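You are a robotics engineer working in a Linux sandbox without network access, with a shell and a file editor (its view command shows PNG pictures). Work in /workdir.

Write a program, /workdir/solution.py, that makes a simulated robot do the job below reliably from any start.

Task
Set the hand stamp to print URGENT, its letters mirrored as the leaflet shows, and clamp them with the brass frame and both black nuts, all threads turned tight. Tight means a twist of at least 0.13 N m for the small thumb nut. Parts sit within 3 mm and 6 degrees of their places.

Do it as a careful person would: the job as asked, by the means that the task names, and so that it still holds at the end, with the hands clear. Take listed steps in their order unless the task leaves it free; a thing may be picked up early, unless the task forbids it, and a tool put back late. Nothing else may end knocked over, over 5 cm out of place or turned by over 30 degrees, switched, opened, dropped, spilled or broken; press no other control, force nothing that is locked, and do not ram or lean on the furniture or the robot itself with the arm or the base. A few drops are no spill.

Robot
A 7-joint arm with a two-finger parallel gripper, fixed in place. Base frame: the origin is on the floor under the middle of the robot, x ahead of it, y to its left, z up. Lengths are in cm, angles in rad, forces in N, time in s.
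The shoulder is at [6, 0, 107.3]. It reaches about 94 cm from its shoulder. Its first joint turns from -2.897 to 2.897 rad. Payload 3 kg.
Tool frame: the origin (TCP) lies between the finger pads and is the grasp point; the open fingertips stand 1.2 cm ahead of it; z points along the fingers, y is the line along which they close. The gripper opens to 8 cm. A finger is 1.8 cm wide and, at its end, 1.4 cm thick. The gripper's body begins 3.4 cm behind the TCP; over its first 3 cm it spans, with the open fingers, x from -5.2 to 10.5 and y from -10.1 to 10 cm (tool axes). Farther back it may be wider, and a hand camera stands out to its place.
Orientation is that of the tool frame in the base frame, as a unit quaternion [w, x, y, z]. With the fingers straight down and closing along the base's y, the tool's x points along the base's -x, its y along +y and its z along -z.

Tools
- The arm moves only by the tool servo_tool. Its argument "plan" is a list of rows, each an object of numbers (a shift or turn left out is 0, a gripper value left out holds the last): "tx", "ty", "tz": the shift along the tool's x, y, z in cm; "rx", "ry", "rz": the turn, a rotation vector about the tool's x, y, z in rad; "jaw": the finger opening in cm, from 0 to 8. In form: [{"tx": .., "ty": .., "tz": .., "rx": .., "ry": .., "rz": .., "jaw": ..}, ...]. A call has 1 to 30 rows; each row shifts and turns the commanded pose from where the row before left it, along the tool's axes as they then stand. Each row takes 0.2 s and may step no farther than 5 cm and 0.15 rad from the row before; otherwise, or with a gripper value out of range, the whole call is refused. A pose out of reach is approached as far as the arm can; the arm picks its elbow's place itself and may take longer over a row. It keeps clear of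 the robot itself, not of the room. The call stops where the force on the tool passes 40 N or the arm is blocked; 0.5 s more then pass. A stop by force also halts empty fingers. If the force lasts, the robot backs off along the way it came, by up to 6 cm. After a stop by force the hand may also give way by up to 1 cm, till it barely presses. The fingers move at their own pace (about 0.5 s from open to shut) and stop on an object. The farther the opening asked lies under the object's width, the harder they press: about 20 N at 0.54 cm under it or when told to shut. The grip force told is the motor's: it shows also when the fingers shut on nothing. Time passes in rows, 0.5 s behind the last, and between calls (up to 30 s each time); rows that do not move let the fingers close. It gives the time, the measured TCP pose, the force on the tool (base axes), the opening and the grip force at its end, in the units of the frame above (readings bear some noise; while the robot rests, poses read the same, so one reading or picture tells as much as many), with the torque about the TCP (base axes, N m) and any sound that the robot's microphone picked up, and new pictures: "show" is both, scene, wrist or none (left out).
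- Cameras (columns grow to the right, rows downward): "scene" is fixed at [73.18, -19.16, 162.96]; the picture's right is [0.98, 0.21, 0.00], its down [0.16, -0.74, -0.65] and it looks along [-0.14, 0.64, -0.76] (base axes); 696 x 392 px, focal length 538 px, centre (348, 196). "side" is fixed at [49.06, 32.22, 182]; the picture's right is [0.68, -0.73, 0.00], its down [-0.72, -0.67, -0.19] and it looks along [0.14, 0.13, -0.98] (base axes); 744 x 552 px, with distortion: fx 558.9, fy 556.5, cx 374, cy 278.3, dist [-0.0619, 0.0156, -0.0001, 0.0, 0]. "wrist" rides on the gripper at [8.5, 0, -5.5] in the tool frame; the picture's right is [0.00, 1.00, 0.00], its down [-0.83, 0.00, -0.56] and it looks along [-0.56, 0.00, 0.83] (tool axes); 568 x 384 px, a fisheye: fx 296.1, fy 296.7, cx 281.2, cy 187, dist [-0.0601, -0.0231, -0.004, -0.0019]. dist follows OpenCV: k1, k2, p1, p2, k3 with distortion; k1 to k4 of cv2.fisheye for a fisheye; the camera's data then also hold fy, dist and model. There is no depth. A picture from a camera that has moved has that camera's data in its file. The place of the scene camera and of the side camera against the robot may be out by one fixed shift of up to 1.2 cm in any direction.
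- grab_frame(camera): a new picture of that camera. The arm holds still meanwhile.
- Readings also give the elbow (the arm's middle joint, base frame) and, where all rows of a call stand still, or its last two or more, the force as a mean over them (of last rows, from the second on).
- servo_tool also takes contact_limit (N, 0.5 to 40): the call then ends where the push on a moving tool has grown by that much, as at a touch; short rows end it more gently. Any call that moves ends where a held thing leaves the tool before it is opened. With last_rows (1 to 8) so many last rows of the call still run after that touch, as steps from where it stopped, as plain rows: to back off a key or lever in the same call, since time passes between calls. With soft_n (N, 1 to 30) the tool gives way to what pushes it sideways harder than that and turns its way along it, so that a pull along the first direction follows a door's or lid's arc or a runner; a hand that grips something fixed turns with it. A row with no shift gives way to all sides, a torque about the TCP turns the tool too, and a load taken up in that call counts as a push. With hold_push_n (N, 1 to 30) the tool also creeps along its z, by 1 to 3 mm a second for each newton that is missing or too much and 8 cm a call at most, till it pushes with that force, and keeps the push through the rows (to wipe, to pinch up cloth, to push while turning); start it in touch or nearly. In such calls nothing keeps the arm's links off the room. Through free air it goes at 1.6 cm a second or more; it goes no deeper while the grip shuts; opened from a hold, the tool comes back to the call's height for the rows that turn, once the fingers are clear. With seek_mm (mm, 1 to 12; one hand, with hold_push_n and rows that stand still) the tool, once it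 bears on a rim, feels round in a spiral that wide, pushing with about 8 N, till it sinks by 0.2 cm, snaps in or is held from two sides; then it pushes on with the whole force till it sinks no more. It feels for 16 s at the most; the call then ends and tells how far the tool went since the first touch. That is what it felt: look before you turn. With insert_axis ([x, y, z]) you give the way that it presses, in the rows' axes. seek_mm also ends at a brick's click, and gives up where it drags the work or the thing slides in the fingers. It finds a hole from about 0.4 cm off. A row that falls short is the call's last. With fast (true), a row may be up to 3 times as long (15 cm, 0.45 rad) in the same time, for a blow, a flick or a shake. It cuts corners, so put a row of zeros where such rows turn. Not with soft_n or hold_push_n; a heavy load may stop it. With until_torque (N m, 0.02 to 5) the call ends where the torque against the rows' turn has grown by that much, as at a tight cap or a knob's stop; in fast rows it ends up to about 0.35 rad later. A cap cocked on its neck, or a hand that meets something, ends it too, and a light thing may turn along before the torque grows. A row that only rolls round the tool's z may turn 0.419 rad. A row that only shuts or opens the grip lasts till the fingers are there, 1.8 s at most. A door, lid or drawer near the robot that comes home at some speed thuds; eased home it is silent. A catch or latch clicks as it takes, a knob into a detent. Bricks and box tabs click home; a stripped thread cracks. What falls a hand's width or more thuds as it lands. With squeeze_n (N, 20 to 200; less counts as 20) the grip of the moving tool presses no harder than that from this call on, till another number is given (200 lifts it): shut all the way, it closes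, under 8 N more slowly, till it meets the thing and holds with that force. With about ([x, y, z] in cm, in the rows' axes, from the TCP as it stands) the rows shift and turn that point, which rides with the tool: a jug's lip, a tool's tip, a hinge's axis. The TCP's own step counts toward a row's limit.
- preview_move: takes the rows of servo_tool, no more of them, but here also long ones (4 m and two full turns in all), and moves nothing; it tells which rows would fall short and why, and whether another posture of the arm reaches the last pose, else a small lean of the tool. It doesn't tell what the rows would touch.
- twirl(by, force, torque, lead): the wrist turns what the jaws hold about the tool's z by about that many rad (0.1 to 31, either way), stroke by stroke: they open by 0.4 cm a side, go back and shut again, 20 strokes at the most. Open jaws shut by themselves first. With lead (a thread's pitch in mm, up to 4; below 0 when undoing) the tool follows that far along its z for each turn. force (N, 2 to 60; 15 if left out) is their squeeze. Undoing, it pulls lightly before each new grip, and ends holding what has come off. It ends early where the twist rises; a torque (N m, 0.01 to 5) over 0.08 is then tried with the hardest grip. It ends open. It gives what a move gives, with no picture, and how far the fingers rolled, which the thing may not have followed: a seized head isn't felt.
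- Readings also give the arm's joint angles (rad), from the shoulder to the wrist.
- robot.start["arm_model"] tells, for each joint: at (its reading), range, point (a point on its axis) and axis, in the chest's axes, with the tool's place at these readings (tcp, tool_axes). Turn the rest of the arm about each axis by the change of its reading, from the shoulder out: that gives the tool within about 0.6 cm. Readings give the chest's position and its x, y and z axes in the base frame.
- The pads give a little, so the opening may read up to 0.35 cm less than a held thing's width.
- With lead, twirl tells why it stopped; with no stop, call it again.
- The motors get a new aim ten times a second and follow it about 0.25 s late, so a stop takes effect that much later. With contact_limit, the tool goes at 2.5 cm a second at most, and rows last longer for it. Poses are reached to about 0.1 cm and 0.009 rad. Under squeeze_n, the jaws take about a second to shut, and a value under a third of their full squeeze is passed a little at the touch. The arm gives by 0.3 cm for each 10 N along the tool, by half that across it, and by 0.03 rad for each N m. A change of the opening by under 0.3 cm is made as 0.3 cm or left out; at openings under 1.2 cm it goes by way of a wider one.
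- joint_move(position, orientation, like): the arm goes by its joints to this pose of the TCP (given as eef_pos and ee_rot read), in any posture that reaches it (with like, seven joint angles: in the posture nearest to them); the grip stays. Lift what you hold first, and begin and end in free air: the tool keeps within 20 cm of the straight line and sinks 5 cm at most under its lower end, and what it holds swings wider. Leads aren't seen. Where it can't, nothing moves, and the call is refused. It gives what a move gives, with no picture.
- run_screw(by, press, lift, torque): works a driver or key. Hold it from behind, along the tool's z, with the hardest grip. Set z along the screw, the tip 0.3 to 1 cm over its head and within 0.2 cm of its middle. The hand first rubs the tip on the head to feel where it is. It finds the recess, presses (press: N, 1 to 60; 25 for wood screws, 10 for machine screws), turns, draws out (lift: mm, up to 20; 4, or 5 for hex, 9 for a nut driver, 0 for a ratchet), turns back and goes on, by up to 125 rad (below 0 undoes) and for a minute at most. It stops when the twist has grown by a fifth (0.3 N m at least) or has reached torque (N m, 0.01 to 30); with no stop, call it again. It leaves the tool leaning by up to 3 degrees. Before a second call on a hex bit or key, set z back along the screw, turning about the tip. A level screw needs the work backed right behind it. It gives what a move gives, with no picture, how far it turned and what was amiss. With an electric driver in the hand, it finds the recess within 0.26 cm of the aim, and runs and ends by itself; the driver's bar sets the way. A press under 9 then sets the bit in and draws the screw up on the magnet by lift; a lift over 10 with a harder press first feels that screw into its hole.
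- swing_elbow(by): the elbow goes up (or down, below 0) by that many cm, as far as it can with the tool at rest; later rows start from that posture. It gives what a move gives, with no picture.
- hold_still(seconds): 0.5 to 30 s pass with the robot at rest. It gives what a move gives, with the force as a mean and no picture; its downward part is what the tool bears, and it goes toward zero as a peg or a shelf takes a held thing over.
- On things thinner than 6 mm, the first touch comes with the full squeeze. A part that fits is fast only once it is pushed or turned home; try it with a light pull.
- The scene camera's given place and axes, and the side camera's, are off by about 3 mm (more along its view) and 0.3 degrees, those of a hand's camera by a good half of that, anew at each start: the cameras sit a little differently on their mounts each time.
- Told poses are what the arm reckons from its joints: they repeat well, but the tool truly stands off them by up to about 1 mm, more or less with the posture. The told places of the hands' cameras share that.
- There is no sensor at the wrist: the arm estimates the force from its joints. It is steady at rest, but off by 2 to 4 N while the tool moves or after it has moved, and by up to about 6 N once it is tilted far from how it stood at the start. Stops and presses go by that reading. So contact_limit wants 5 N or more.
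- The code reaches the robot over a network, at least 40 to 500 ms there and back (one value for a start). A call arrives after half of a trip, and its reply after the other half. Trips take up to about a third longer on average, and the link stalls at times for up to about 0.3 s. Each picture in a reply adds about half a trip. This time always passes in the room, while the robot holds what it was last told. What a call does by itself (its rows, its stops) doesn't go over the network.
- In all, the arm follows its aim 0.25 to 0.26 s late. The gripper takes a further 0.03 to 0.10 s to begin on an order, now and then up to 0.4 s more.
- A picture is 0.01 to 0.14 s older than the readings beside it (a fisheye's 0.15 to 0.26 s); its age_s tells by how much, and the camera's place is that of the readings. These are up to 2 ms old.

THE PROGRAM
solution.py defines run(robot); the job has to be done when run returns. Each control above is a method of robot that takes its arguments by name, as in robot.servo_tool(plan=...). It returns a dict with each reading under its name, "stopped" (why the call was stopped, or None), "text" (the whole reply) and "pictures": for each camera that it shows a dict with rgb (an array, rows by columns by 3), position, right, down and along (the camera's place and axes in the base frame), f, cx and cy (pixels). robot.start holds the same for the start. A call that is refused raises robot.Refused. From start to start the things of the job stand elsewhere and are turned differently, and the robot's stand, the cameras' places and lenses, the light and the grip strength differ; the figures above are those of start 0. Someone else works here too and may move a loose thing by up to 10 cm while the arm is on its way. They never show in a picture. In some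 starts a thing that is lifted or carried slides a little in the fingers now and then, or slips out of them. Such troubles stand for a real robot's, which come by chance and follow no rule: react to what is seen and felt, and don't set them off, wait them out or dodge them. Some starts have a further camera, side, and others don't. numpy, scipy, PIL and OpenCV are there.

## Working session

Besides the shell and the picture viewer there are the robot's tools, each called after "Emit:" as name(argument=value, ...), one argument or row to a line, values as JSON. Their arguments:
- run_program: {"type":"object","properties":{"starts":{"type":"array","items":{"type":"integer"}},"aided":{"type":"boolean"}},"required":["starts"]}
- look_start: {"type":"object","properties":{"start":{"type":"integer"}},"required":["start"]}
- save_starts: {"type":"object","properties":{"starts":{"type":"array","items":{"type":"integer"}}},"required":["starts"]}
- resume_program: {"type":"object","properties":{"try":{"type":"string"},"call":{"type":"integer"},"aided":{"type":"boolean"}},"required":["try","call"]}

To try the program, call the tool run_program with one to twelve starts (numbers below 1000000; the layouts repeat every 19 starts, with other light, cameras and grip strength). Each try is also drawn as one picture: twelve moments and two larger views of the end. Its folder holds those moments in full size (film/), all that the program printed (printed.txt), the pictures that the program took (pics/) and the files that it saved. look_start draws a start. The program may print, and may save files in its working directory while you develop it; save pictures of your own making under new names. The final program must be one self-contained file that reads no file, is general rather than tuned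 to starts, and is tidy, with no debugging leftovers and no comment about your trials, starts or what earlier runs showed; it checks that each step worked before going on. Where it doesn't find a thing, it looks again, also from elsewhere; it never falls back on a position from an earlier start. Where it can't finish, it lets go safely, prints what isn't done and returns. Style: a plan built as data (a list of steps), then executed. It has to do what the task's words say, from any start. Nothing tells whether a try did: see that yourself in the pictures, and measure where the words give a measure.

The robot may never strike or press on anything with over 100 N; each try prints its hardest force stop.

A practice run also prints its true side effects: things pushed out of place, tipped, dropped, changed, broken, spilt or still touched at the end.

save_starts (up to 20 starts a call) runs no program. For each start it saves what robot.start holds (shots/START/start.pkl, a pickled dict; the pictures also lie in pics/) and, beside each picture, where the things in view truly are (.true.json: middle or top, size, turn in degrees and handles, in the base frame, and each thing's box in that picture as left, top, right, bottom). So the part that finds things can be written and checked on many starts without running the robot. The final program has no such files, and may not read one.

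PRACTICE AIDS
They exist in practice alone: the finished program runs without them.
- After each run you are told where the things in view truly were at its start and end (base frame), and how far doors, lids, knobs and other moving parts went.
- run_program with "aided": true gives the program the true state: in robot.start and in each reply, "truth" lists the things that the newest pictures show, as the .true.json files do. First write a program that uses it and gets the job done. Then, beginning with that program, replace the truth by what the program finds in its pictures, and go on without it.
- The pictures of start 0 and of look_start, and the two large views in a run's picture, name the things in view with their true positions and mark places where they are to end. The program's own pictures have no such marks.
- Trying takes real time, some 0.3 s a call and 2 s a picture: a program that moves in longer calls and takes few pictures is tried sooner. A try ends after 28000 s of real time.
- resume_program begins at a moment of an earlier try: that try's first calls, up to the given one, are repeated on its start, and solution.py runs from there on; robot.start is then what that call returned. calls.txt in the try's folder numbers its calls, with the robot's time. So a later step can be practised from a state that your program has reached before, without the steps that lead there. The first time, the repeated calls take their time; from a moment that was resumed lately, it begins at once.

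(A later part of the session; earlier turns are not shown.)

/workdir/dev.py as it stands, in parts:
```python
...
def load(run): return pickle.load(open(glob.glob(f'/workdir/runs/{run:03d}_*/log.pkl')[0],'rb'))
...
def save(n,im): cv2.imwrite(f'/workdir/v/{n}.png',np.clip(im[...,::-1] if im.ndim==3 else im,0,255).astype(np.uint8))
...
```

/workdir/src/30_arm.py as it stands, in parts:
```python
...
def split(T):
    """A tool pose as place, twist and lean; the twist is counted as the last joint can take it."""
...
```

```bash
cd /workdir; cat src/35_parts.py src/40_find.py
```

```text
# ---------------------------------------------------------------- the things of the job

# The blocks' widths and the corners of their raised, mirrored letters (x, y in 0.1 mm).
LETTERS = {
    'U': (1.8, [[-77, 75, -77, -17, -70, -39, -51, -60, -17, -73, 17, -73, 51, -60, 70, -39, 77, -17, 77, 75,
                 49, 75, 49, -19, 38, -34, 16, -45, -16, -45, -38, -34, -49, -19, -49, 75]]),
    'R': (1.7, [[72, 74, -11, 74, -40, 68, -64, 50, -72, 26, -61, 2, -33, -16, -19, -14, -71, -74, -37, -74,
                 13, -19, 44, -19, 44, -74, 72, -74], [44, 46, 44, 9, -18, 9, -47, 27, -19, 46]]),
    'G': (1.9, [[-82, 8, -81, -30, -64, -54, -30, -72, 12, -74, 51, -62, 76, -36, 82, 5, 74, 40, 46, 65, 6, 75,
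                 -35, 70, -70, 49, -53, 29, -19, 46, 17, 46, 45, 33, 54, 12, 51, -27, 26, -44, -11, -47,
                 -38, -37, -48, -22, -3, -20, -3, 8]]),
    'E': (1.5, [[-61, 75, -61, 47, 32, 47, 32, 17, -46, 17, -46, -11, 32, -11, 32, -47, -61, -47, -61, -75,
                 61, -75, 61, 75]]),
    'N': (2.0, [[-86, 74, -86, -74, -62, -74, 59, 36, 59, -74, 86, -74, 86, 74, 62, 74, -59, -36, -59, 74]]),
    'T': (1.6, [[-67, 75, -67, 47, -14, 47, -14, -75, 14, -75, 14, 47, 67, 47, 67, 75]]),
    'F': (1.4, [[-55, 75, -55, 47, 28, 47, 28, 15, -41, 15, -41, -13, 28, -13, 28, -75, 55, -75, 55, 75]]),
    'C': (1.8, [[-55, -58, -20, -73, 15, -73, 48, -58, 68, -32, 71, 4, 66, 36, 42, 62, 7, 75, -30, 72, -67, 48,
                 -49, 32, -14, 49, 21, 44, 41, 27, 44, -1, 40, -28, 18, -44, -11, -48, -34, -41]]),
}
WORD = 'URGENT'

# The holder's frame lies in the middle of its top face, x to the right and y away from the robot.
TABLE = 74.0
HOLDER_HEIGHT = 8.2
CHANNEL_END, CHANNEL_DEPTH = 5.3, 0.8
STUD_X, STUD_HEIGHT = 7.95, 1.2
FRAME_THICKNESS, NUT_HEIGHT = 0.4, 1.0
NUT_LEVELS = (FRAME_THICKNESS, STUD_HEIGHT - 0.35, 1.6)     # on the frame, a stud's tip or the letters
HOLDER_FACE = Outline([rectangle(9.3, 1.8)], 0, 'blue')
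STAND = [Box((-9.3, 9.3), (-1.8, 1.8), (-0.6, 0)),
         Box((-10.4, 10.4), (-2.9, 2.9), (-HOLDER_HEIGHT, -0.6)),
         Box((-12.3, 12.3), (-1.5, 1.5), (-HOLDER_HEIGHT, -6.5))]
STAND += [Box((x - 0.2, x + 0.2), (-0.2, 0.2), (0, STUD_HEIGHT)) for x in (-STUD_X, STUD_X)]
LEAFLET_WIDTH, LEAFLET_HEIGHT, LEAFLET_LEAN = 42.0, 29.7, 26 * DEG

PAD = grid(pose((0, 0, 0.3), (np.pi / 2, 0, 0)), 0.9, 0.9, 0.05).reshape(-1, 3)


def pinch(point, bite, yaw, lean=0.0):
    """The tool pose whose pads reach down by bite below a point and are centred there (angles in degrees)."""
    T = at(yaw=yaw * DEG) @ pose(turn=(0, lean * DEG, 0)) @ DOWN
    pad = put(T, PAD)
    low = pad[:, 2].min()
    middle = pad[pad[:, 2] < low + bite].mean(0)
    return pose(point - np.r_[middle[:2], low + bite]) @ T


PLAY = 1.2      # how much wider than a part the fingers open round it
TIPPING = 70 * DEG


@dataclass(eq=False)
class Grip:
    """A tool pose in a part's frame, with the part's width between the pads."""
    tool: np.ndarray
    width: float
    cost: float = 0.0
    across: bool = True     # the fingers close across the holder
    skew: tuple = (0, 0, 0)  # the turn that they give the part as they close

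    def turned(self, P):
        """The pose that a part at P has once it is gripped."""
        return P @ pose(self.tool[:3, 3], self.skew) @ pose(-self.tool[:3, 3])

    @property
    def opening(self):
        return self.width + PLAY + min(1.0, 3 * np.linalg.norm(self.skew))


@dataclass(eq=False)
class Kind:
    """The make of a part; its frame lies in the middle of its underside."""
    name: str
    shape: list
    outlines: list
    turns: tuple            # the turns that leave it looking the same
    grips: list             # with which it can be fitted
    rough_grips: list       # with which it can only be moved on the table
    least_share: float = 0.4    # of its edges that must agree with a picture
    spread: tuple = FLAT
    upright: 'Kind' = None  # what it is once it is stood up again, if it has fallen over

    def skin(self):
        return np.vstack([box.skin(0.4) for box in self.shape])

    def boxes(self, T):
        return [box.moved(T) for box in self.shape]

    def distance(self, T, points):
        return min(box.distance(points).min() for box in self.boxes(T))


@dataclass(eq=False)
class Part:
    kind: Kind
    pose: np.ndarray
    fitted: bool = False
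    seen_from: float = 0.0
    turns: float = 0.0      # that a nut has been given on its stud
    seated: bool = False    # it has resisted being turned back
    backed_off: int = 0     # how often it has not
    twists: tuple = ()      # that it has borne without turning
    upside_down: bool = False   # a nut looks the same either way up, but has its thread at one end only

    @property
    def twist(self):
        return np.mean(self.twists[-3:]) if self.twists else 0.0

    @property
    def tipping_grips(self):
        """The grips for turning the part toward upright; none if it is upright."""
        return self.kind.grips if self.kind.upright else NUT_TIPPING if self.upside_down else []


def rough_grips(top, bite, widths):
    """Grips from all sides on a small part; the skew ones turn it into line as they close."""
    grips = []
    yaws, leans, skews, rolls = (0, 90, 180, 270), (0, 20, 40, -15), (0, -15, 15, -30, 30, 44), (0, -9, 9)
    for yaw, lean, skew, roll in itertools.product(yaws, leans, skews, rolls):
        turn = turn_of(at(yaw=(yaw + skew) * DEG) @ pose(turn=(roll * DEG, 0, 0)) @ at(yaw=-yaw * DEG))
        cost = max(lean / 40, -lean / 10) + abs(skew) / 15 + abs(roll) / 5
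        grips.append(Grip(pinch((0, 0, top), bite, yaw, lean), widths[yaw % 180 == 0], cost, skew=turn))
    return grips


def tipping_grips(point, bite, width):
    """Grips from which the hand can tip a part by TIPPING so that its +x side comes up."""
    return [Grip(pinch(point, bite, yaw, lean), width) for yaw, lean in ((0, 45), (180, -25))]


def letter_block(letter):
    width, loops = LETTERS[letter]
    xs = (-width / 2, width / 2)
    shape = [Box(xs, (-1.2, 1.2), (0, 0.8)), Box(xs, (-0.9, 0.9), (0.8, 2.2)),
             Box((0.15 - width / 2, width / 2 - 0.15), (-0.75, 0.75), (2.2, 2.4))]
    glyph = Outline([np.reshape(loop, (-1, 2)) / 100 for loop in loops], 2.4, 'red', wall=0.2, step=0.1, trim=0.06)
    grips = [Grip(pinch((min(0, width - 1.85) / 2, 0, 2.2), 0.9, yaw), 1.8) for yaw in (0, 180)]
    grips += [Grip(pinch((0, 0, 2.2), 0.66, yaw, lean), width, 1 + lean / 30, False)
              for yaw, lean in ((90, 0), (-90, 0), (-90, 20), (-90, 35))]
    turns = (0, np.pi) if letter == 'N' else (0,)
    return Kind(letter, shape, [glyph], turns, grips, rough_grips(2.2, 0.9, (width, 1.8)), 0.6)


def brass_frame():
    zs = (0, FRAME_THICKNESS)
    shape = [Box(side * np.array([5.3, 9.3]), (-1.8, 1.8), zs) for side in (-1, 1)]
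    shape += [Box((-5.3, 5.3), side * np.array([0.93, 1.8]), zs) for side in (-1, 1)]
    loops = [rectangle(9.3, 1.8), rectangle(5.31, 0.93)[::-1]]
    loops += [circle(0.25, x, 8)[::-1] for x in (-STUD_X, STUD_X)]
    grips = [Grip(pinch((x, 0, FRAME_THICKNESS), 0.8, yaw), 3.6, abs(x) / 4)
             for x in (0, -2.5, 2.5) for yaw in (0, 180)]
    grips += [Grip(pinch((x, 0, FRAME_THICKNESS), bite, yaw, lean), 4.0, cost, False)
              for lean, bite, cost in ((34, 0.65, 2), (26, 0.56, 3)) for x in (-7.3, 7.3) for yaw in (-90, 90)]
    outline = Outline(loops, FRAME_THICKNESS, 'brass')
    return Kind('frame', shape, [outline], (0, np.pi), grips, grips, 0.4, (1, 1, 0.3, 0.005, 0.01, 0.1))


def thumb_nut():
    shape = [Box((-1.07, 1.07), (-1.07, 1.07), (0, NUT_HEIGHT))]
    outlines = [Outline([circle(1.07, count=24)], NUT_HEIGHT, 'warm', -1, wall=NUT_HEIGHT),
                Outline([circle(0.27, count=12)], NUT_HEIGHT, 'blue', -1)]

    def grip(yaw, lean):
        return Grip(pinch((0, 0, NUT_HEIGHT), 0.72, yaw, lean), 2.14, max(lean / 30, -lean / 12))

    grips = [grip(*angles) for angles in ((0, 0), (90, 0), (180, 0), (255, 25), (255, 33), (255, 45))]
    rough = [grip(0, lean) for lean in (0, 12, 25, 29, 33, 38, 45, -15, -21, -26)]
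    return Kind('nut', shape, outlines, tuple(np.arange(24) * 15 * DEG), grips, rough, 0.45, (1, 1, 0, 0, 0, 0))


FRAME, NUT = brass_frame(), thumb_nut()
NUT_TIPPING = tipping_grips((0.25, 0, NUT_HEIGHT), 0.7, 2.14)
REST_HEIGHT = 1.4
REST_SHAPE = [Box(side * np.array([5.8, 7.1]), (-2.6, 2.6), (0, REST_HEIGHT)) for side in (-1, 1)]
FRAME_REST = Kind('rest', REST_SHAPE + [Box((-5.8, 5.8), (-0.6, 0.6), (0, 0.5))], [], (0,), [], [])
KINDS = {letter: letter_block(letter) for letter in LETTERS}


def fallen(kind, way, shape, tilt, yaw, grip_x, grip_width):
    """A part that has tipped over toward +x by tilt degrees; its grips are those for standing it up."""
    T = pose(turn=(0, tilt * DEG, 0)) @ at(yaw=yaw * DEG)
    points = put(T, np.vstack([box.skin(3) for box in shape]))
    low, high = points.min(0), points.max(0)
    length, width, height = high - low
    T = pose(-np.r_[(low + high)[:2] / 2, low[2]]) @ T
    bite = max(1.0, height - 0.7)
    grips = tipping_grips((grip_x, 0, height), bite, grip_width)
    turns = (0, np.pi) if way == 'face' else (0,)
    return Kind(f'{kind.name} on its {way}', [box.moved(T) for box in shape], [], turns, grips,
                rough_grips(height, bite, (length, width)), upright=kind)


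@functools.cache
def fallen_kinds(kind):
    """The ways in which a part can lie after a fall."""
    if kind is FRAME:
        return []
    if kind is NUT:
        disc = [Box((-1.0, 1.0), (-0.45, 0.45), (0, NUT_HEIGHT), at(yaw=k * np.pi / 4)) for k in range(4)]
        return [fallen(kind, 'rim', disc, 90, 0, 0.3, 2.14)]
    width = LETTERS[kind.name][0]
    return [fallen(kind, 'side', kind.shape, 90, 0, 0.7, 1.8),
            fallen(kind, 'back', kind.shape, 102, 90, 0.45, width),
            fallen(kind, 'face', kind.shape, 180, 90, 0.45, width)]


def home_of(letter):
    """A letter's pose in the holder's frame, with the row closed up to the right."""
    before = sum(LETTERS[other][0] for other in WORD[:WORD.index(letter)])
    return at(CHANNEL_END - before - LETTERS[letter][0] / 2, 0, -CHANNEL_DEPTH)


# ---------------------------------------------------------------- finding things

STENCIL_YAWS = np.arange(0, 360, 6) * DEG
GLYPH_HEIGHT = 2.35


def patches(mask, least):
    """The pixels (x, y) of each connected patch of a mask."""
    labels, _ = ndimage.label(mask, np.ones((3, 3)))
    for k, (rows, cols) in enumerate(ndimage.find_objects(labels), 1):
        y, x = np.nonzero(labels[rows, cols] == k)
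        if len(x) >= least:
            yield np.c_[x + cols.start, y + rows.start]


def spots(view, mask, z, radii, reach):
    """The middles of the mask's patches that have one of these radii on the level plane at z."""
    for pixels in patches(mask, 12):
        middle, radius = cv2.minEnclosingCircle(np.float32(view.on_plane(pixels, z)[:, :2]))
        point = np.array([*middle, z])
        ray = view.place - point
        near = np.linalg.norm(ray) < min(reach, 2 * ray[2])
        if near and radii[0] < radius < radii[1] and view.sees(grid(pose(point), 0.8, 0.8, 0.8)).all():
            yield point


def find_bars(view, tone, sign, z, span, window, count):
    """Likely poses of an 18.6 x 3.6 face at height z, with a window in it or none."""
    step = 0.3
    points = grid(at(*view.on_plane(view.centre - (0, 60), z)), span, span, step)
    image, seen = sign * view.sample(tone, view.project(points)), view.sees(points)
    image[~seen] = np.median(image[seen])
    yaws, scores = np.arange(0, 180, 4) * DEG, []
    for yaw in yaws:
        x, y, _ = np.abs(np.moveaxis(grid(at(yaw=-yaw), 11, 11, step), 2, 0))
        face = (x < 9.3) & (y < 1.8) & ~(window & (x < 5.3) & (y < 0.9))
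        round_it = (x < 10.5) & (y < 2.8) & ~face
        scores.append(cv2.filter2D(image, -1, face / face.sum() - round_it / round_it.sum()))
    best, which = np.max(scores, 0), np.argmax(scores, 0)
    for _ in range(count):
        cell = np.unravel_index(np.argmax(best), best.shape)
        yield at(*points[cell], yaws[which[cell]])
        best[np.linalg.norm(points - points[cell], axis=-1) < 6] = -np.inf


def find_holder(view, least_share):
    """The holder's pose, or None."""
    guesses = find_bars(view, 'wood', -1, TABLE + HOLDER_HEIGHT, 50, False, 4)
    fits = [fit([HOLDER_FACE], T, [view], FLAT, (8, 5, 3, 2)) for T in guesses]
    T, share = max(fits, key=lambda f: f[1])
    if share < least_share:
        return None
    return T if T[:3, 1] @ (T[:3, 3] - SHOULDER) > 0 else T @ at(yaw=np.pi)


def find_frame(view, floor=TABLE):
    """The brass frame's pose, if it lies at a height or a little above; it may be cut off by the picture's edge."""
    for T in find_bars(view, 'brass', 1, floor + 1.5, 30, True, 2):
        T, share = fit(FRAME.outlines, T @ at(z=-0.4), [view], (1, 1, 1, 0.03, 0.05, 0.1), (10, 6, 3, 2))
        if share > 0.5 and -0.6 < T[2, 3] - floor < 3:
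            yield FRAME, T
            return


def is_whole(view, kind, T):
    return kind is not FRAME or view.sees(put(T, [(x, y, FRAME_THICKNESS) for x, y in rectangle(9.3, 1.8)])).sum() >= 3


def find_nuts(view, floor=TABLE, spread=NUT.spread):
    """The poses of the nuts that lie flat at a height."""
    dark = view.over_table('wood') < -26
    if floor > TABLE:
        dark &= view.over_table('grey') < -25
    for point in spots(view, dark, floor + NUT_HEIGHT, (0.8, 1.7), 34):
        T, share = fit(NUT.outlines, at(*point[:2], floor), [view], spread)
        shows_hole = fit(NUT.outlines[1:], T, [view], NUT.spread, (2,))[1] > 0.6
        if share > NUT.least_share and (shows_hole or floor > TABLE):
            yield NUT, T


def normalised(rows):
    rows = rows - rows.mean(-1, keepdims=True)
    return rows / (np.linalg.norm(rows, axis=-1, keepdims=True) + 1e-9)


@functools.cache
def stencils(kind):
    """A block's letter at each turn, as small pictures."""
    mask = cv2.GaussianBlur(np.float32(kind.outlines[0].mask), (0, 0), 10)
    pictures = []
    for yaw in STENCIL_YAWS:
        x, y, _ = np.int32(np.moveaxis(grid(at(yaw=-yaw), 1.2, 1.2, 0.1), 2, 0) * 100 + 200).clip(0, 399)
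        pictures.append(mask[y, x].ravel())
    return normalised(np.array(pictures))


def read_letter(view, point, kinds):
    """How well, by which block and in which pose the red shape at a point is matched."""
    image = view.sample('red', view.project(grid(pose(point), 1.7, 1.7, 0.1)))
    windows = normalised(np.lib.stride_tricks.sliding_window_view(image, (25, 25)).reshape(11, 11, -1))
    scores = np.array([windows @ stencils(kind).T for kind in kinds])
    which, row, col, k = np.unravel_index(np.argmax(scores), scores.shape)
    offset = at((col - 5) * 0.1, (row - 5) * 0.1, -GLYPH_HEIGHT, STENCIL_YAWS[k])
    return scores.max(), kinds[which], pose(point) @ offset


def find_letters(view):
    """The kinds and poses of the blocks that stand upright on the table."""
    for point in spots(view, view.over_table('red') > 22, TABLE + GLYPH_HEIGHT, (0.6, 1.5), 28):
        score, kind, T = read_letter(view, point, list(KINDS.values()))
        if score > 0.8:
            T, share = fit(kind.outlines, T, [view], FLAT, (4, 3, 2, 2))
            if share > kind.least_share:
                yield kind, T


def find_leaning(view, kind, floor):
    """The poses, the best first, in which a block may stand or lean on a stretch of floor."""
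    points = grid(raised(floor, GLYPH_HEIGHT), 9, 1, 1).reshape(-1, 3)
    readings = sorted((read_letter(view, point, [kind]) for point in points[view.sees(points)]), key=lambda r: -r[0])
    fits = [fit(kind.outlines, T, [view], FREE, (5, 4, 3, 2, 2)) for score, _, T in readings[:6] if score > 0.5]
    return [(kind, T) for T, share in sorted(fits, key=lambda f: -f[1]) if share > 0.85]


def likeness(view, kind, points):
    """How much more like a part than like the table the points look: up to 1, and down to -1 for red."""
    uv, seen = view.project(points), view.sees(points)
    if seen.sum() < 50:
        return np.zeros(seen.shape, np.float32)
    wood, pale = (tone - np.median(tone[seen]) for tone in (view.sample('wood', uv), view.sample('pale', uv)))
    return np.float32(seen * (np.clip(-wood / 40, 0, 1) if kind is NUT else np.clip(pale / 12, -1, 1) * (wood > -40)))


def silhouette(kind, T, eye, points):
    """What likeness would give for a fallen part at a pose."""
    hidden = [box.hides(eye, 2 * points - eye) for box in kind.boxes(T)]
    if kind.upright is NUT:
        return np.float32(np.any(hidden, 0))
    body = hidden[0] | hidden[1]
    faces_eye = kind.boxes(T)[2].local(eye)[2] > 0
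    return np.float32(np.where(hidden[2] & (faces_eye | ~body), -0.6, body))


def match_fallen(view, kinds, point, yaws):
    """How well, by which way of lying and in which pose a fallen part explains what is seen over a point."""
    middle = point + (0, 0, 1.1)
    x, y, z = view.place - middle
    points = grid(at(*middle, np.arctan2(y, x)) @ pose(turn=(0, np.arctan2(np.hypot(x, y), z), 0)), 3.0, 3.0, 0.1)
    image = cv2.GaussianBlur(likeness(view, kinds[0].upright, points), (0, 0), 0.8)
    matches = []
    for kind, yaw in itertools.product(kinds, yaws):
        stencil = cv2.GaussianBlur(silhouette(kind, at(*point, yaw), view.place, points[8:-8, 8:-8]), (0, 0), 0.8)
        _, score, _, (col, row) = cv2.minMaxLoc(cv2.matchTemplate(image, stencil, cv2.TM_CCOEFF_NORMED))
        matches.append((score, kind, yaw, points[row + 22, col + 22]))
    score, kind, yaw, seen = max(matches, key=lambda match: match[0])
    return score, kind, at(*view.on_plane(view.project(seen), middle[2])[:2], point[2], yaw)
```

```bash
cd /workdir; ls runs/090_start417/pics | grep png | head -80 | tr '\n' ' '; echo; sed -n '125,172p' runs/090_start417/calls.txt | tr '\n' ';'; cat src/dbg.py; cat mkres.py; cat tail.py
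```

```text
000_scene.png 000_side.png 000_wrist.png 002_wrist.png 006_wrist.png 010_wrist.png 013_wrist.png 017_wrist.png 020_wrist.png 024_wrist.png 028_wrist.png 035_wrist.png 045_wrist.png 051_wrist.png 055_wrist.png 061_wrist.png 074_wrist.png 078_wrist.png 082_wrist.png 088_wrist.png 1006_wrist.png 1010_wrist.png 1017_wrist.png 101_wrist.png 1021_wrist.png 1028_wrist.png 1035_wrist.png 1043_wrist.png 1050_wrist.png 1057_wrist.png 105_wrist.png 1064_wrist.png 1069_wrist.png 1074_wrist.png 1081_wrist.png 1088_wrist.png 108_wrist.png 1094_wrist.png 1102_wrist.png 1109_wrist.png 1116_wrist.png 1122_wrist.png 1128_wrist.png 1139_wrist.png 113_wrist.png 1142_wrist.png 1145_wrist.png 1150_wrist.png 1157_wrist.png 1161_wrist.png 1168_wrist.png 1175_wrist.png 1179_wrist.png 1183_wrist.png 1190_wrist.png 1197_wrist.png 1204_wrist.png 1209_wrist.png 1217_wrist.png 1224_wrist.png 1231_wrist.png 1238_wrist.png 1245_wrist.png 1250_wrist.png 1257_wrist.png 1264_wrist.png 126_wrist.png 1271_wrist.png 1279_wrist.png 1286_wrist.png 1290_wrist.png 1297_wrist.png 1303_wrist.png 130_wrist.png 1311_wrist.png 1314_wrist.png 1318_wrist.png 1322_wrist.png 1326_wrist.png 1333_wrist.png 
125 209.9 s servo_tool;126 210.8 s servo_tool;127 213.2 s servo_tool;128 214.7 s servo_tool;129 215.6 s servo_tool;130 217.1 s servo_tool;131 217.3 s preview_move;132 222.4 s servo_tool;133 223.2 s servo_tool;134 225.0 s servo_tool;135 227.1 s servo_tool;136 228.2 s servo_tool;137 229.3 s servo_tool;138 230.5 s servo_tool;139 231.8 s servo_tool;140 233.2 s servo_tool;141 234.1 s servo_tool;142 234.5 s preview_move;143 238.6 s servo_tool;144 239.4 s servo_tool;145 241.7 s servo_tool;146 243.2 s servo_tool;147 244.1 s servo_tool;148 245.6 s servo_tool;149 245.9 s preview_move;150 250.8 s servo_tool;151 251.7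 s servo_tool;152 253.6 s servo_tool;153 254.5 s servo_tool;154 255.9 s servo_tool;155 256.9 s servo_tool;156 258.0 s servo_tool;157 259.1 s servo_tool;158 262.5 s servo_tool;159 264.0 s servo_tool;160 265.6 s servo_tool;161 266.5 s servo_tool;162 267.2 s preview_move;163 273.8 s servo_tool;164 274.7 s servo_tool;165 277.0 s servo_tool;166 278.7 s servo_tool;167 279.5 s servo_tool;168 281.1 s servo_tool;169 281.3 s preview_move;170 286.8 s servo_tool;171 287.6 s servo_tool;172 289.2 s servo_tool;

import pickle as _pk, inspect as _in, time as _tm, traceback as _tb
_LOG = []; _EV = []; _TAG = ['']
_note = Arm.note
def _n(self, reply):
    _LOG.append((_TAG[0], dict(reply)))
    if reply.get('stopped'): _ev('stop', reply['stopped'][:70], reply['eef_pos'], reply['ft_force'], reply['ft_torque'][2])
    return _note(self, reply)
Arm.note = _n
def _six(T): return np.r_[T[:3,3],turn_of(T)/DEG].round(2).tolist()
def _ev(*a): _EV.append((len(_LOG)-1, _LOG[-1][1]['time_s'], _TAG[0], *a))
_fit = fit
def fit(outlines, guess, views, *a, **k):
    T, s = _fit(outlines, guess, views, *a, **k); who = _in.stack(0)[1].function
    if who == 'seen': who = 'inspect'
    if who == '<listcomp>': who = _in.stack(0)[2].function
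    if who not in ('find_letters','find_nuts','find_frame','find_holder'): _ev(who, _six(inv(guess) @ T), round(float(s), 2), T)
    return T, s
def _wrap(name, info):
    f = getattr(Job, name)
    def g(self, *a, **k):
        _ev(name, *info(self, *a)); return f(self, *a, **k)
    setattr(Job, name, g)
def _g(grip): s = split(grip.tool); return f'grip x{s[0]:.1f} yaw{wrap(s[3])/DEG:.0f} lean{s[5]/DEG:.0f} skew{(np.array(grip.skew)/DEG).round().tolist() if any(grip.skew) else 0}'
_wrap('take', lambda s, p, g, P: (p.kind.name, _g(g), _six(s.bench.local(P))))
_wrap('shift', lambda s, p, g: (p.kind.name,))
_wrap('set_down', lambda s, P: (_six(s.bench.local(P)),))
_wrap('release', lambda s, *a: (_six(s.bench.local(s.arm.pose @ s.held)), s.arm.reply['ft_force']))
_wrap('search', lambda s, k, p: (k.name, put(inv(s.bench.holder), p).round(1).tolist()))
_mf = match_fallen
def match_fallen(*a):
    r = _mf(*a)
    if r[0] > 0.4 or len(a[3]) != 20: _ev('match', round(r[0], 2), r[1].name, _six(r[2]))
    return r
_at = attempt
def attempt(job, name, action, *a):
    def act(job, *a):
        try: action(job, *a)
        except (Trouble, job.robot.Refused) as t: _ev('TROUBLE', str(t)[:80]); raise
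    return _at(job, name, act, *a)
_tw = Job.twist_borne
def _t(self, stroke, *a):
    n = len(_LOG); r = _tw(self, stroke, *a); _ev('twist' if twist_of(stroke[0]) > twist_of(stroke[-1]) else 'UNDO', None if r is None else round(float(r), 2), [q['finger_gap'] for _, q in _LOG[n:-2]], _LOG[-3][1]['grasp_force']); return r
Job.twist_borne = _t
_co = carry_out
def carry_out(job, name, *a):
    b = job.bench
    if b: _ST.append((name, len(_LOG) - 1 + len(_PV), dict(mount=job.mount, aim=job.arm.aim, holder=b.holder, frame=b.map_frame, wood=b.wood.astype('u1'), paper=b.paper.astype('u1'), leaflet=(b.leaflet.T, b.leaflet.half), clutter=b.clutter.astype('f4'), parts=[(p.kind.name, p.pose, p.fitted, p.seen_from) for p in b.parts])))
    _TAG[0] = name; _JOB[:] = [job]; return _co(job, name, *a)
_JOB = []; _ST = []
def restore(job, s):
    job.arm.first = {'ee_rot': [0.0, 0.0, 1.0, 0.001], 'joint angles': [0.744, -0.417, 0.014, 2.316, 0.007, 1.243, 0.752]}
    job.mount = s['mount']; job.arm.aim = s['aim']; b = job.bench = Bench(s['frame'] @ at(0, 6, HOLDER_HEIGHT)); b.holder = s['holder']
    b.wood, b.paper, b.clutter = s['wood'] * 1.0, s['paper'] * 1.0, s['clutter'] * 1.0; b.leaflet.T, b.leaflet.half = s['leaflet']
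    K = [NUT, FRAME, FRAME_REST, *KINDS.values()]; K += [f for k in K if k is not FRAME_REST for f in fallen_kinds(k)]
    b.parts = [Part({k.name: k for k in K}[n], *r) for n, *r in s['parts']]
def dump():
    _pk.dump(_LOG, open('log.pkl', 'wb')); _pk.dump(_EV, open('ev.pkl', 'wb'))
    print('t', _LOG[-1][1]['time_s'], 'calls', len(_LOG), 'cpu', round(_tm.process_time()))
_PV = []
_re = Arm.reaches
def _r(self, *p):
    ok = _re(self, *p); _PV.append(ok)
    if not ok: _ev('preview no', _six(p[-1]))
    return ok
Arm.reaches = _r
_d = dump
def dump(): _pk.dump(_PV, open('pv.pkl', 'wb')); _pk.dump(_ST, open('st.pkl', 'wb')); _d()

_uw = Job.unwind
def _u(self):
    n = len(_LOG); r = _uw(self)
    if len(_LOG) > n: _ev('unwind', _LOG[n-1][1]['joint angles'], self.arm.reply['joint angles'], r)
    return r
Job.unwind = _u

_ce = Job.centred
def _c(self, stroke):
    r = _ce(self, stroke); _ev('CENTRED', round(float((inv(stroke[-1]) @ r[-1])[1, 3]), 3), len(stroke), _LOG[-2][1]['finger_gap']); return r
Job.centred = _c
_wrap('drag', lambda s, p: (p.kind.name, _six(s.bench.local(p.pose))))
import pickle,sys,zlib,base64
run,st,name=int(sys.argv[1]),sys.argv[2],sys.argv[3]; n=int(sys.argv[4]) if len(sys.argv)>4 else 99
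S=[s for s in pickle.load(open(f'runs/{run:03d}_start{st}/st.pkl','rb')) if name in s[0]][0]
open('res.py','w').write(f'''
import zlib, base64
_k = [s[0] for s in PLAN].index({S[0]!r})
PLAN = [('restore', restore, _pk.loads(zlib.decompress(base64.b64decode({base64.b64encode(zlib.compress(pickle.dumps(S[2])))!r}))))] + PLAN[_k:_k+{n}]
''')
print(f'{run:03d}_start{st}',S[1])

_run = run
def run(robot):
    try: _run(robot)
    finally: dump()
```

```bash
cd /workdir; ls runs/090_start417/pics | grep wrist.png | sed 's/_wrist.png//' | sort -n | head -70 | tr '\n' ' '; python3 - <<'E'
import json,glob
for n in sorted(int(p.split('/')[-1].split('_')[0]) for p in glob.glob('runs/090_start417/pics/*_wrist.json'))[:62]:
    j=json.load(open(f'runs/090_start417/pics/{n:03d}_wrist.json'))
    print(n,[round(x,1) for x in j['position']],[round(x,2) for x in j['along']])
E
```

```text
000 002 006 010 013 017 020 024 028 035 045 051 055 061 074 078 082 088 101 105 108 113 126 130 133 138 150 153 157 162 170 174 177 182 184 193 196 199 204 212 219 224 229 237 244 251 258 263 271 279 283 285 288 291 294 299 303 310 318 325 329 337 344 352 356 363 367 375 381 387 0 [37.1, 4.4, 113.8] [0.56, -0.0, -0.83]
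2 [57.0, 16.1, 109.5] [0.53, 0.17, -0.83]
6 [52.3, 33.3, 101.0] [0.4, 0.39, -0.83]
10 [43.8, 46.0, 95.0] [0.17, 0.17, -0.97]
13 [33.8, 34.7, 95.0] [0.17, 0.17, -0.97]
17 [53.4, 14.8, 95.0] [0.17, 0.17, -0.97]
20 [64.9, 24.6, 95.0] [0.17, 0.17, -0.97]
24 [36.2, 46.4, 85.5] [0.53, -0.19, -0.83]
28 [36.2, 46.4, 82.2] [0.53, -0.19, -0.83]
35 [67.3, 42.8, 92.7] [-0.4, -0.4, -0.82]
45 [67.6, 42.7, 93.2] [-0.4, -0.4, -0.83]
51 [52.2, 21.0, 85.1] [0.33, 0.46, -0.83]
55 [52.0, 21.0, 81.9] [0.33, 0.45, -0.83]
61 [54.0, 44.2, 92.4] [0.4, -0.4, -0.82]
74 [54.1, 44.1, 91.6] [0.41, -0.42, -0.81]
78 [23.4, 25.6, 85.2] [0.54, 0.17, -0.83]
82 [23.5, 25.6, 82.1] [0.53, 0.16, -0.83]
88 [64.6, 33.3, 92.7] [-0.39, 0.4, -0.83]
101 [65.0, 33.0, 92.0] [-0.39, 0.4, -0.83]
105 [43.7, 7.2, 85.2] [0.5, 0.26, -0.83]
108 [43.6, 7.4, 82.0] [0.51, 0.24, -0.83]
113 [51.7, 46.7, 92.6] [0.39, -0.4, -0.83]
126 [51.9, 46.3, 92.2] [0.37, -0.38, -0.85]
130 [25.9, 36.3, 85.3] [0.37, 0.42, -0.83]
133 [26.0, 36.1, 82.0] [0.36, 0.43, -0.83]
138 [62.2, 35.7, 92.7] [-0.39, 0.39, -0.83]
150 [62.6, 35.5, 92.0] [-0.4, 0.4, -0.83]
153 [58.5, 17.2, 85.5] [0.29, 0.48, -0.83]
157 [58.5, 17.3, 82.2] [0.3, 0.48, -0.83]
162 [49.0, 37.1, 92.9] [0.4, 0.39, -0.83]
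170 [49.4, 36.8, 93.3] [0.4, 0.39, -0.83]
174 [51.3, 25.9, 84.8] [0.4, -0.4, -0.82]
177 [51.2, 26.0, 81.8] [0.4, -0.39, -0.83]
182 [49.0, 42.0, 91.0] [0.4, -0.4, -0.83]
184 [52.7, 45.5, 91.2] [0.38, -0.39, -0.84]
193 [52.7, 45.6, 92.1] [0.39, -0.4, -0.83]
196 [56.6, 11.2, 84.2] [-0.4, 0.4, -0.83]
199 [56.8, 11.2, 81.0] [-0.4, 0.39, -0.83]
204 [59.0, 39.1, 92.0] [-0.4, 0.4, -0.83]
212 [59.2, 38.8, 91.3] [-0.4, 0.41, -0.82]
219 [59.4, 38.9, 91.2] [-0.42, 0.41, -0.81]
224 [59.1, 38.8, 91.2] [-0.42, 0.41, -0.81]
229 [59.4, 38.7, 91.3] [-0.41, 0.41, -0.82]
237 [59.3, 39.0, 91.3] [-0.41, 0.41, -0.82]
244 [59.2, 38.6, 91.3] [-0.41, 0.41, -0.82]
251 [59.5, 38.8, 91.3] [-0.41, 0.41, -0.82]
258 [59.2, 38.9, 91.3] [-0.41, 0.41, -0.82]
263 [59.4, 38.6, 91.4] [-0.41, 0.4, -0.82]
271 [59.3, 39.0, 91.3] [-0.41, 0.41, -0.82]
279 [59.1, 38.6, 92.2] [-0.4, 0.41, -0.82]
283 [56.7, 41.4, 97.2] [-0.39, 0.4, -0.83]
285 [56.7, 41.4, 97.5] [-0.39, 0.4, -0.83]
288 [56.7, 41.4, 97.2] [-0.4, 0.4, -0.82]
291 [32.1, 32.9, 84.3] [0.39, -0.4, -0.83]
294 [32.2, 32.9, 81.1] [0.39, -0.4, -0.83]
299 [47.1, 51.1, 92.0] [0.39, -0.4, -0.83]
303 [47.0, 51.3, 92.4] [0.4, -0.41, -0.82]
310 [47.0, 51.4, 91.6] [0.4, -0.42, -0.81]
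318 [46.7, 51.6, 91.3] [0.42, -0.44, -0.79]
325 [46.7, 51.4, 91.3] [0.43, -0.43, -0.8]
329 [46.8, 51.7, 91.5] [0.41, -0.43, -0.81]
337 [46.8, 51.2, 91.6] [0.41, -0.42, -0.81]
```

```bash
cd /workdir; python3 - <<'E'
from PIL import Image, ImageDraw
ns=[193,199,204,212,219,237,263,271,279,283,285,299]
W,H=568,384
im=Image.new('RGB',(W*3,H*4))
for i,n in enumerate(ns):
    p=Image.open(f'runs/090_start417/pics/{n:03d}_wrist.png').convert('RGB'); ImageDraw.Draw(p).text((5,5),str(n),fill=(255,255,0))
    im.paste(p,((i%3)*W,(i//3)*H))
im.save('/tmp/a.png')
E
```

```text
(no output)
```

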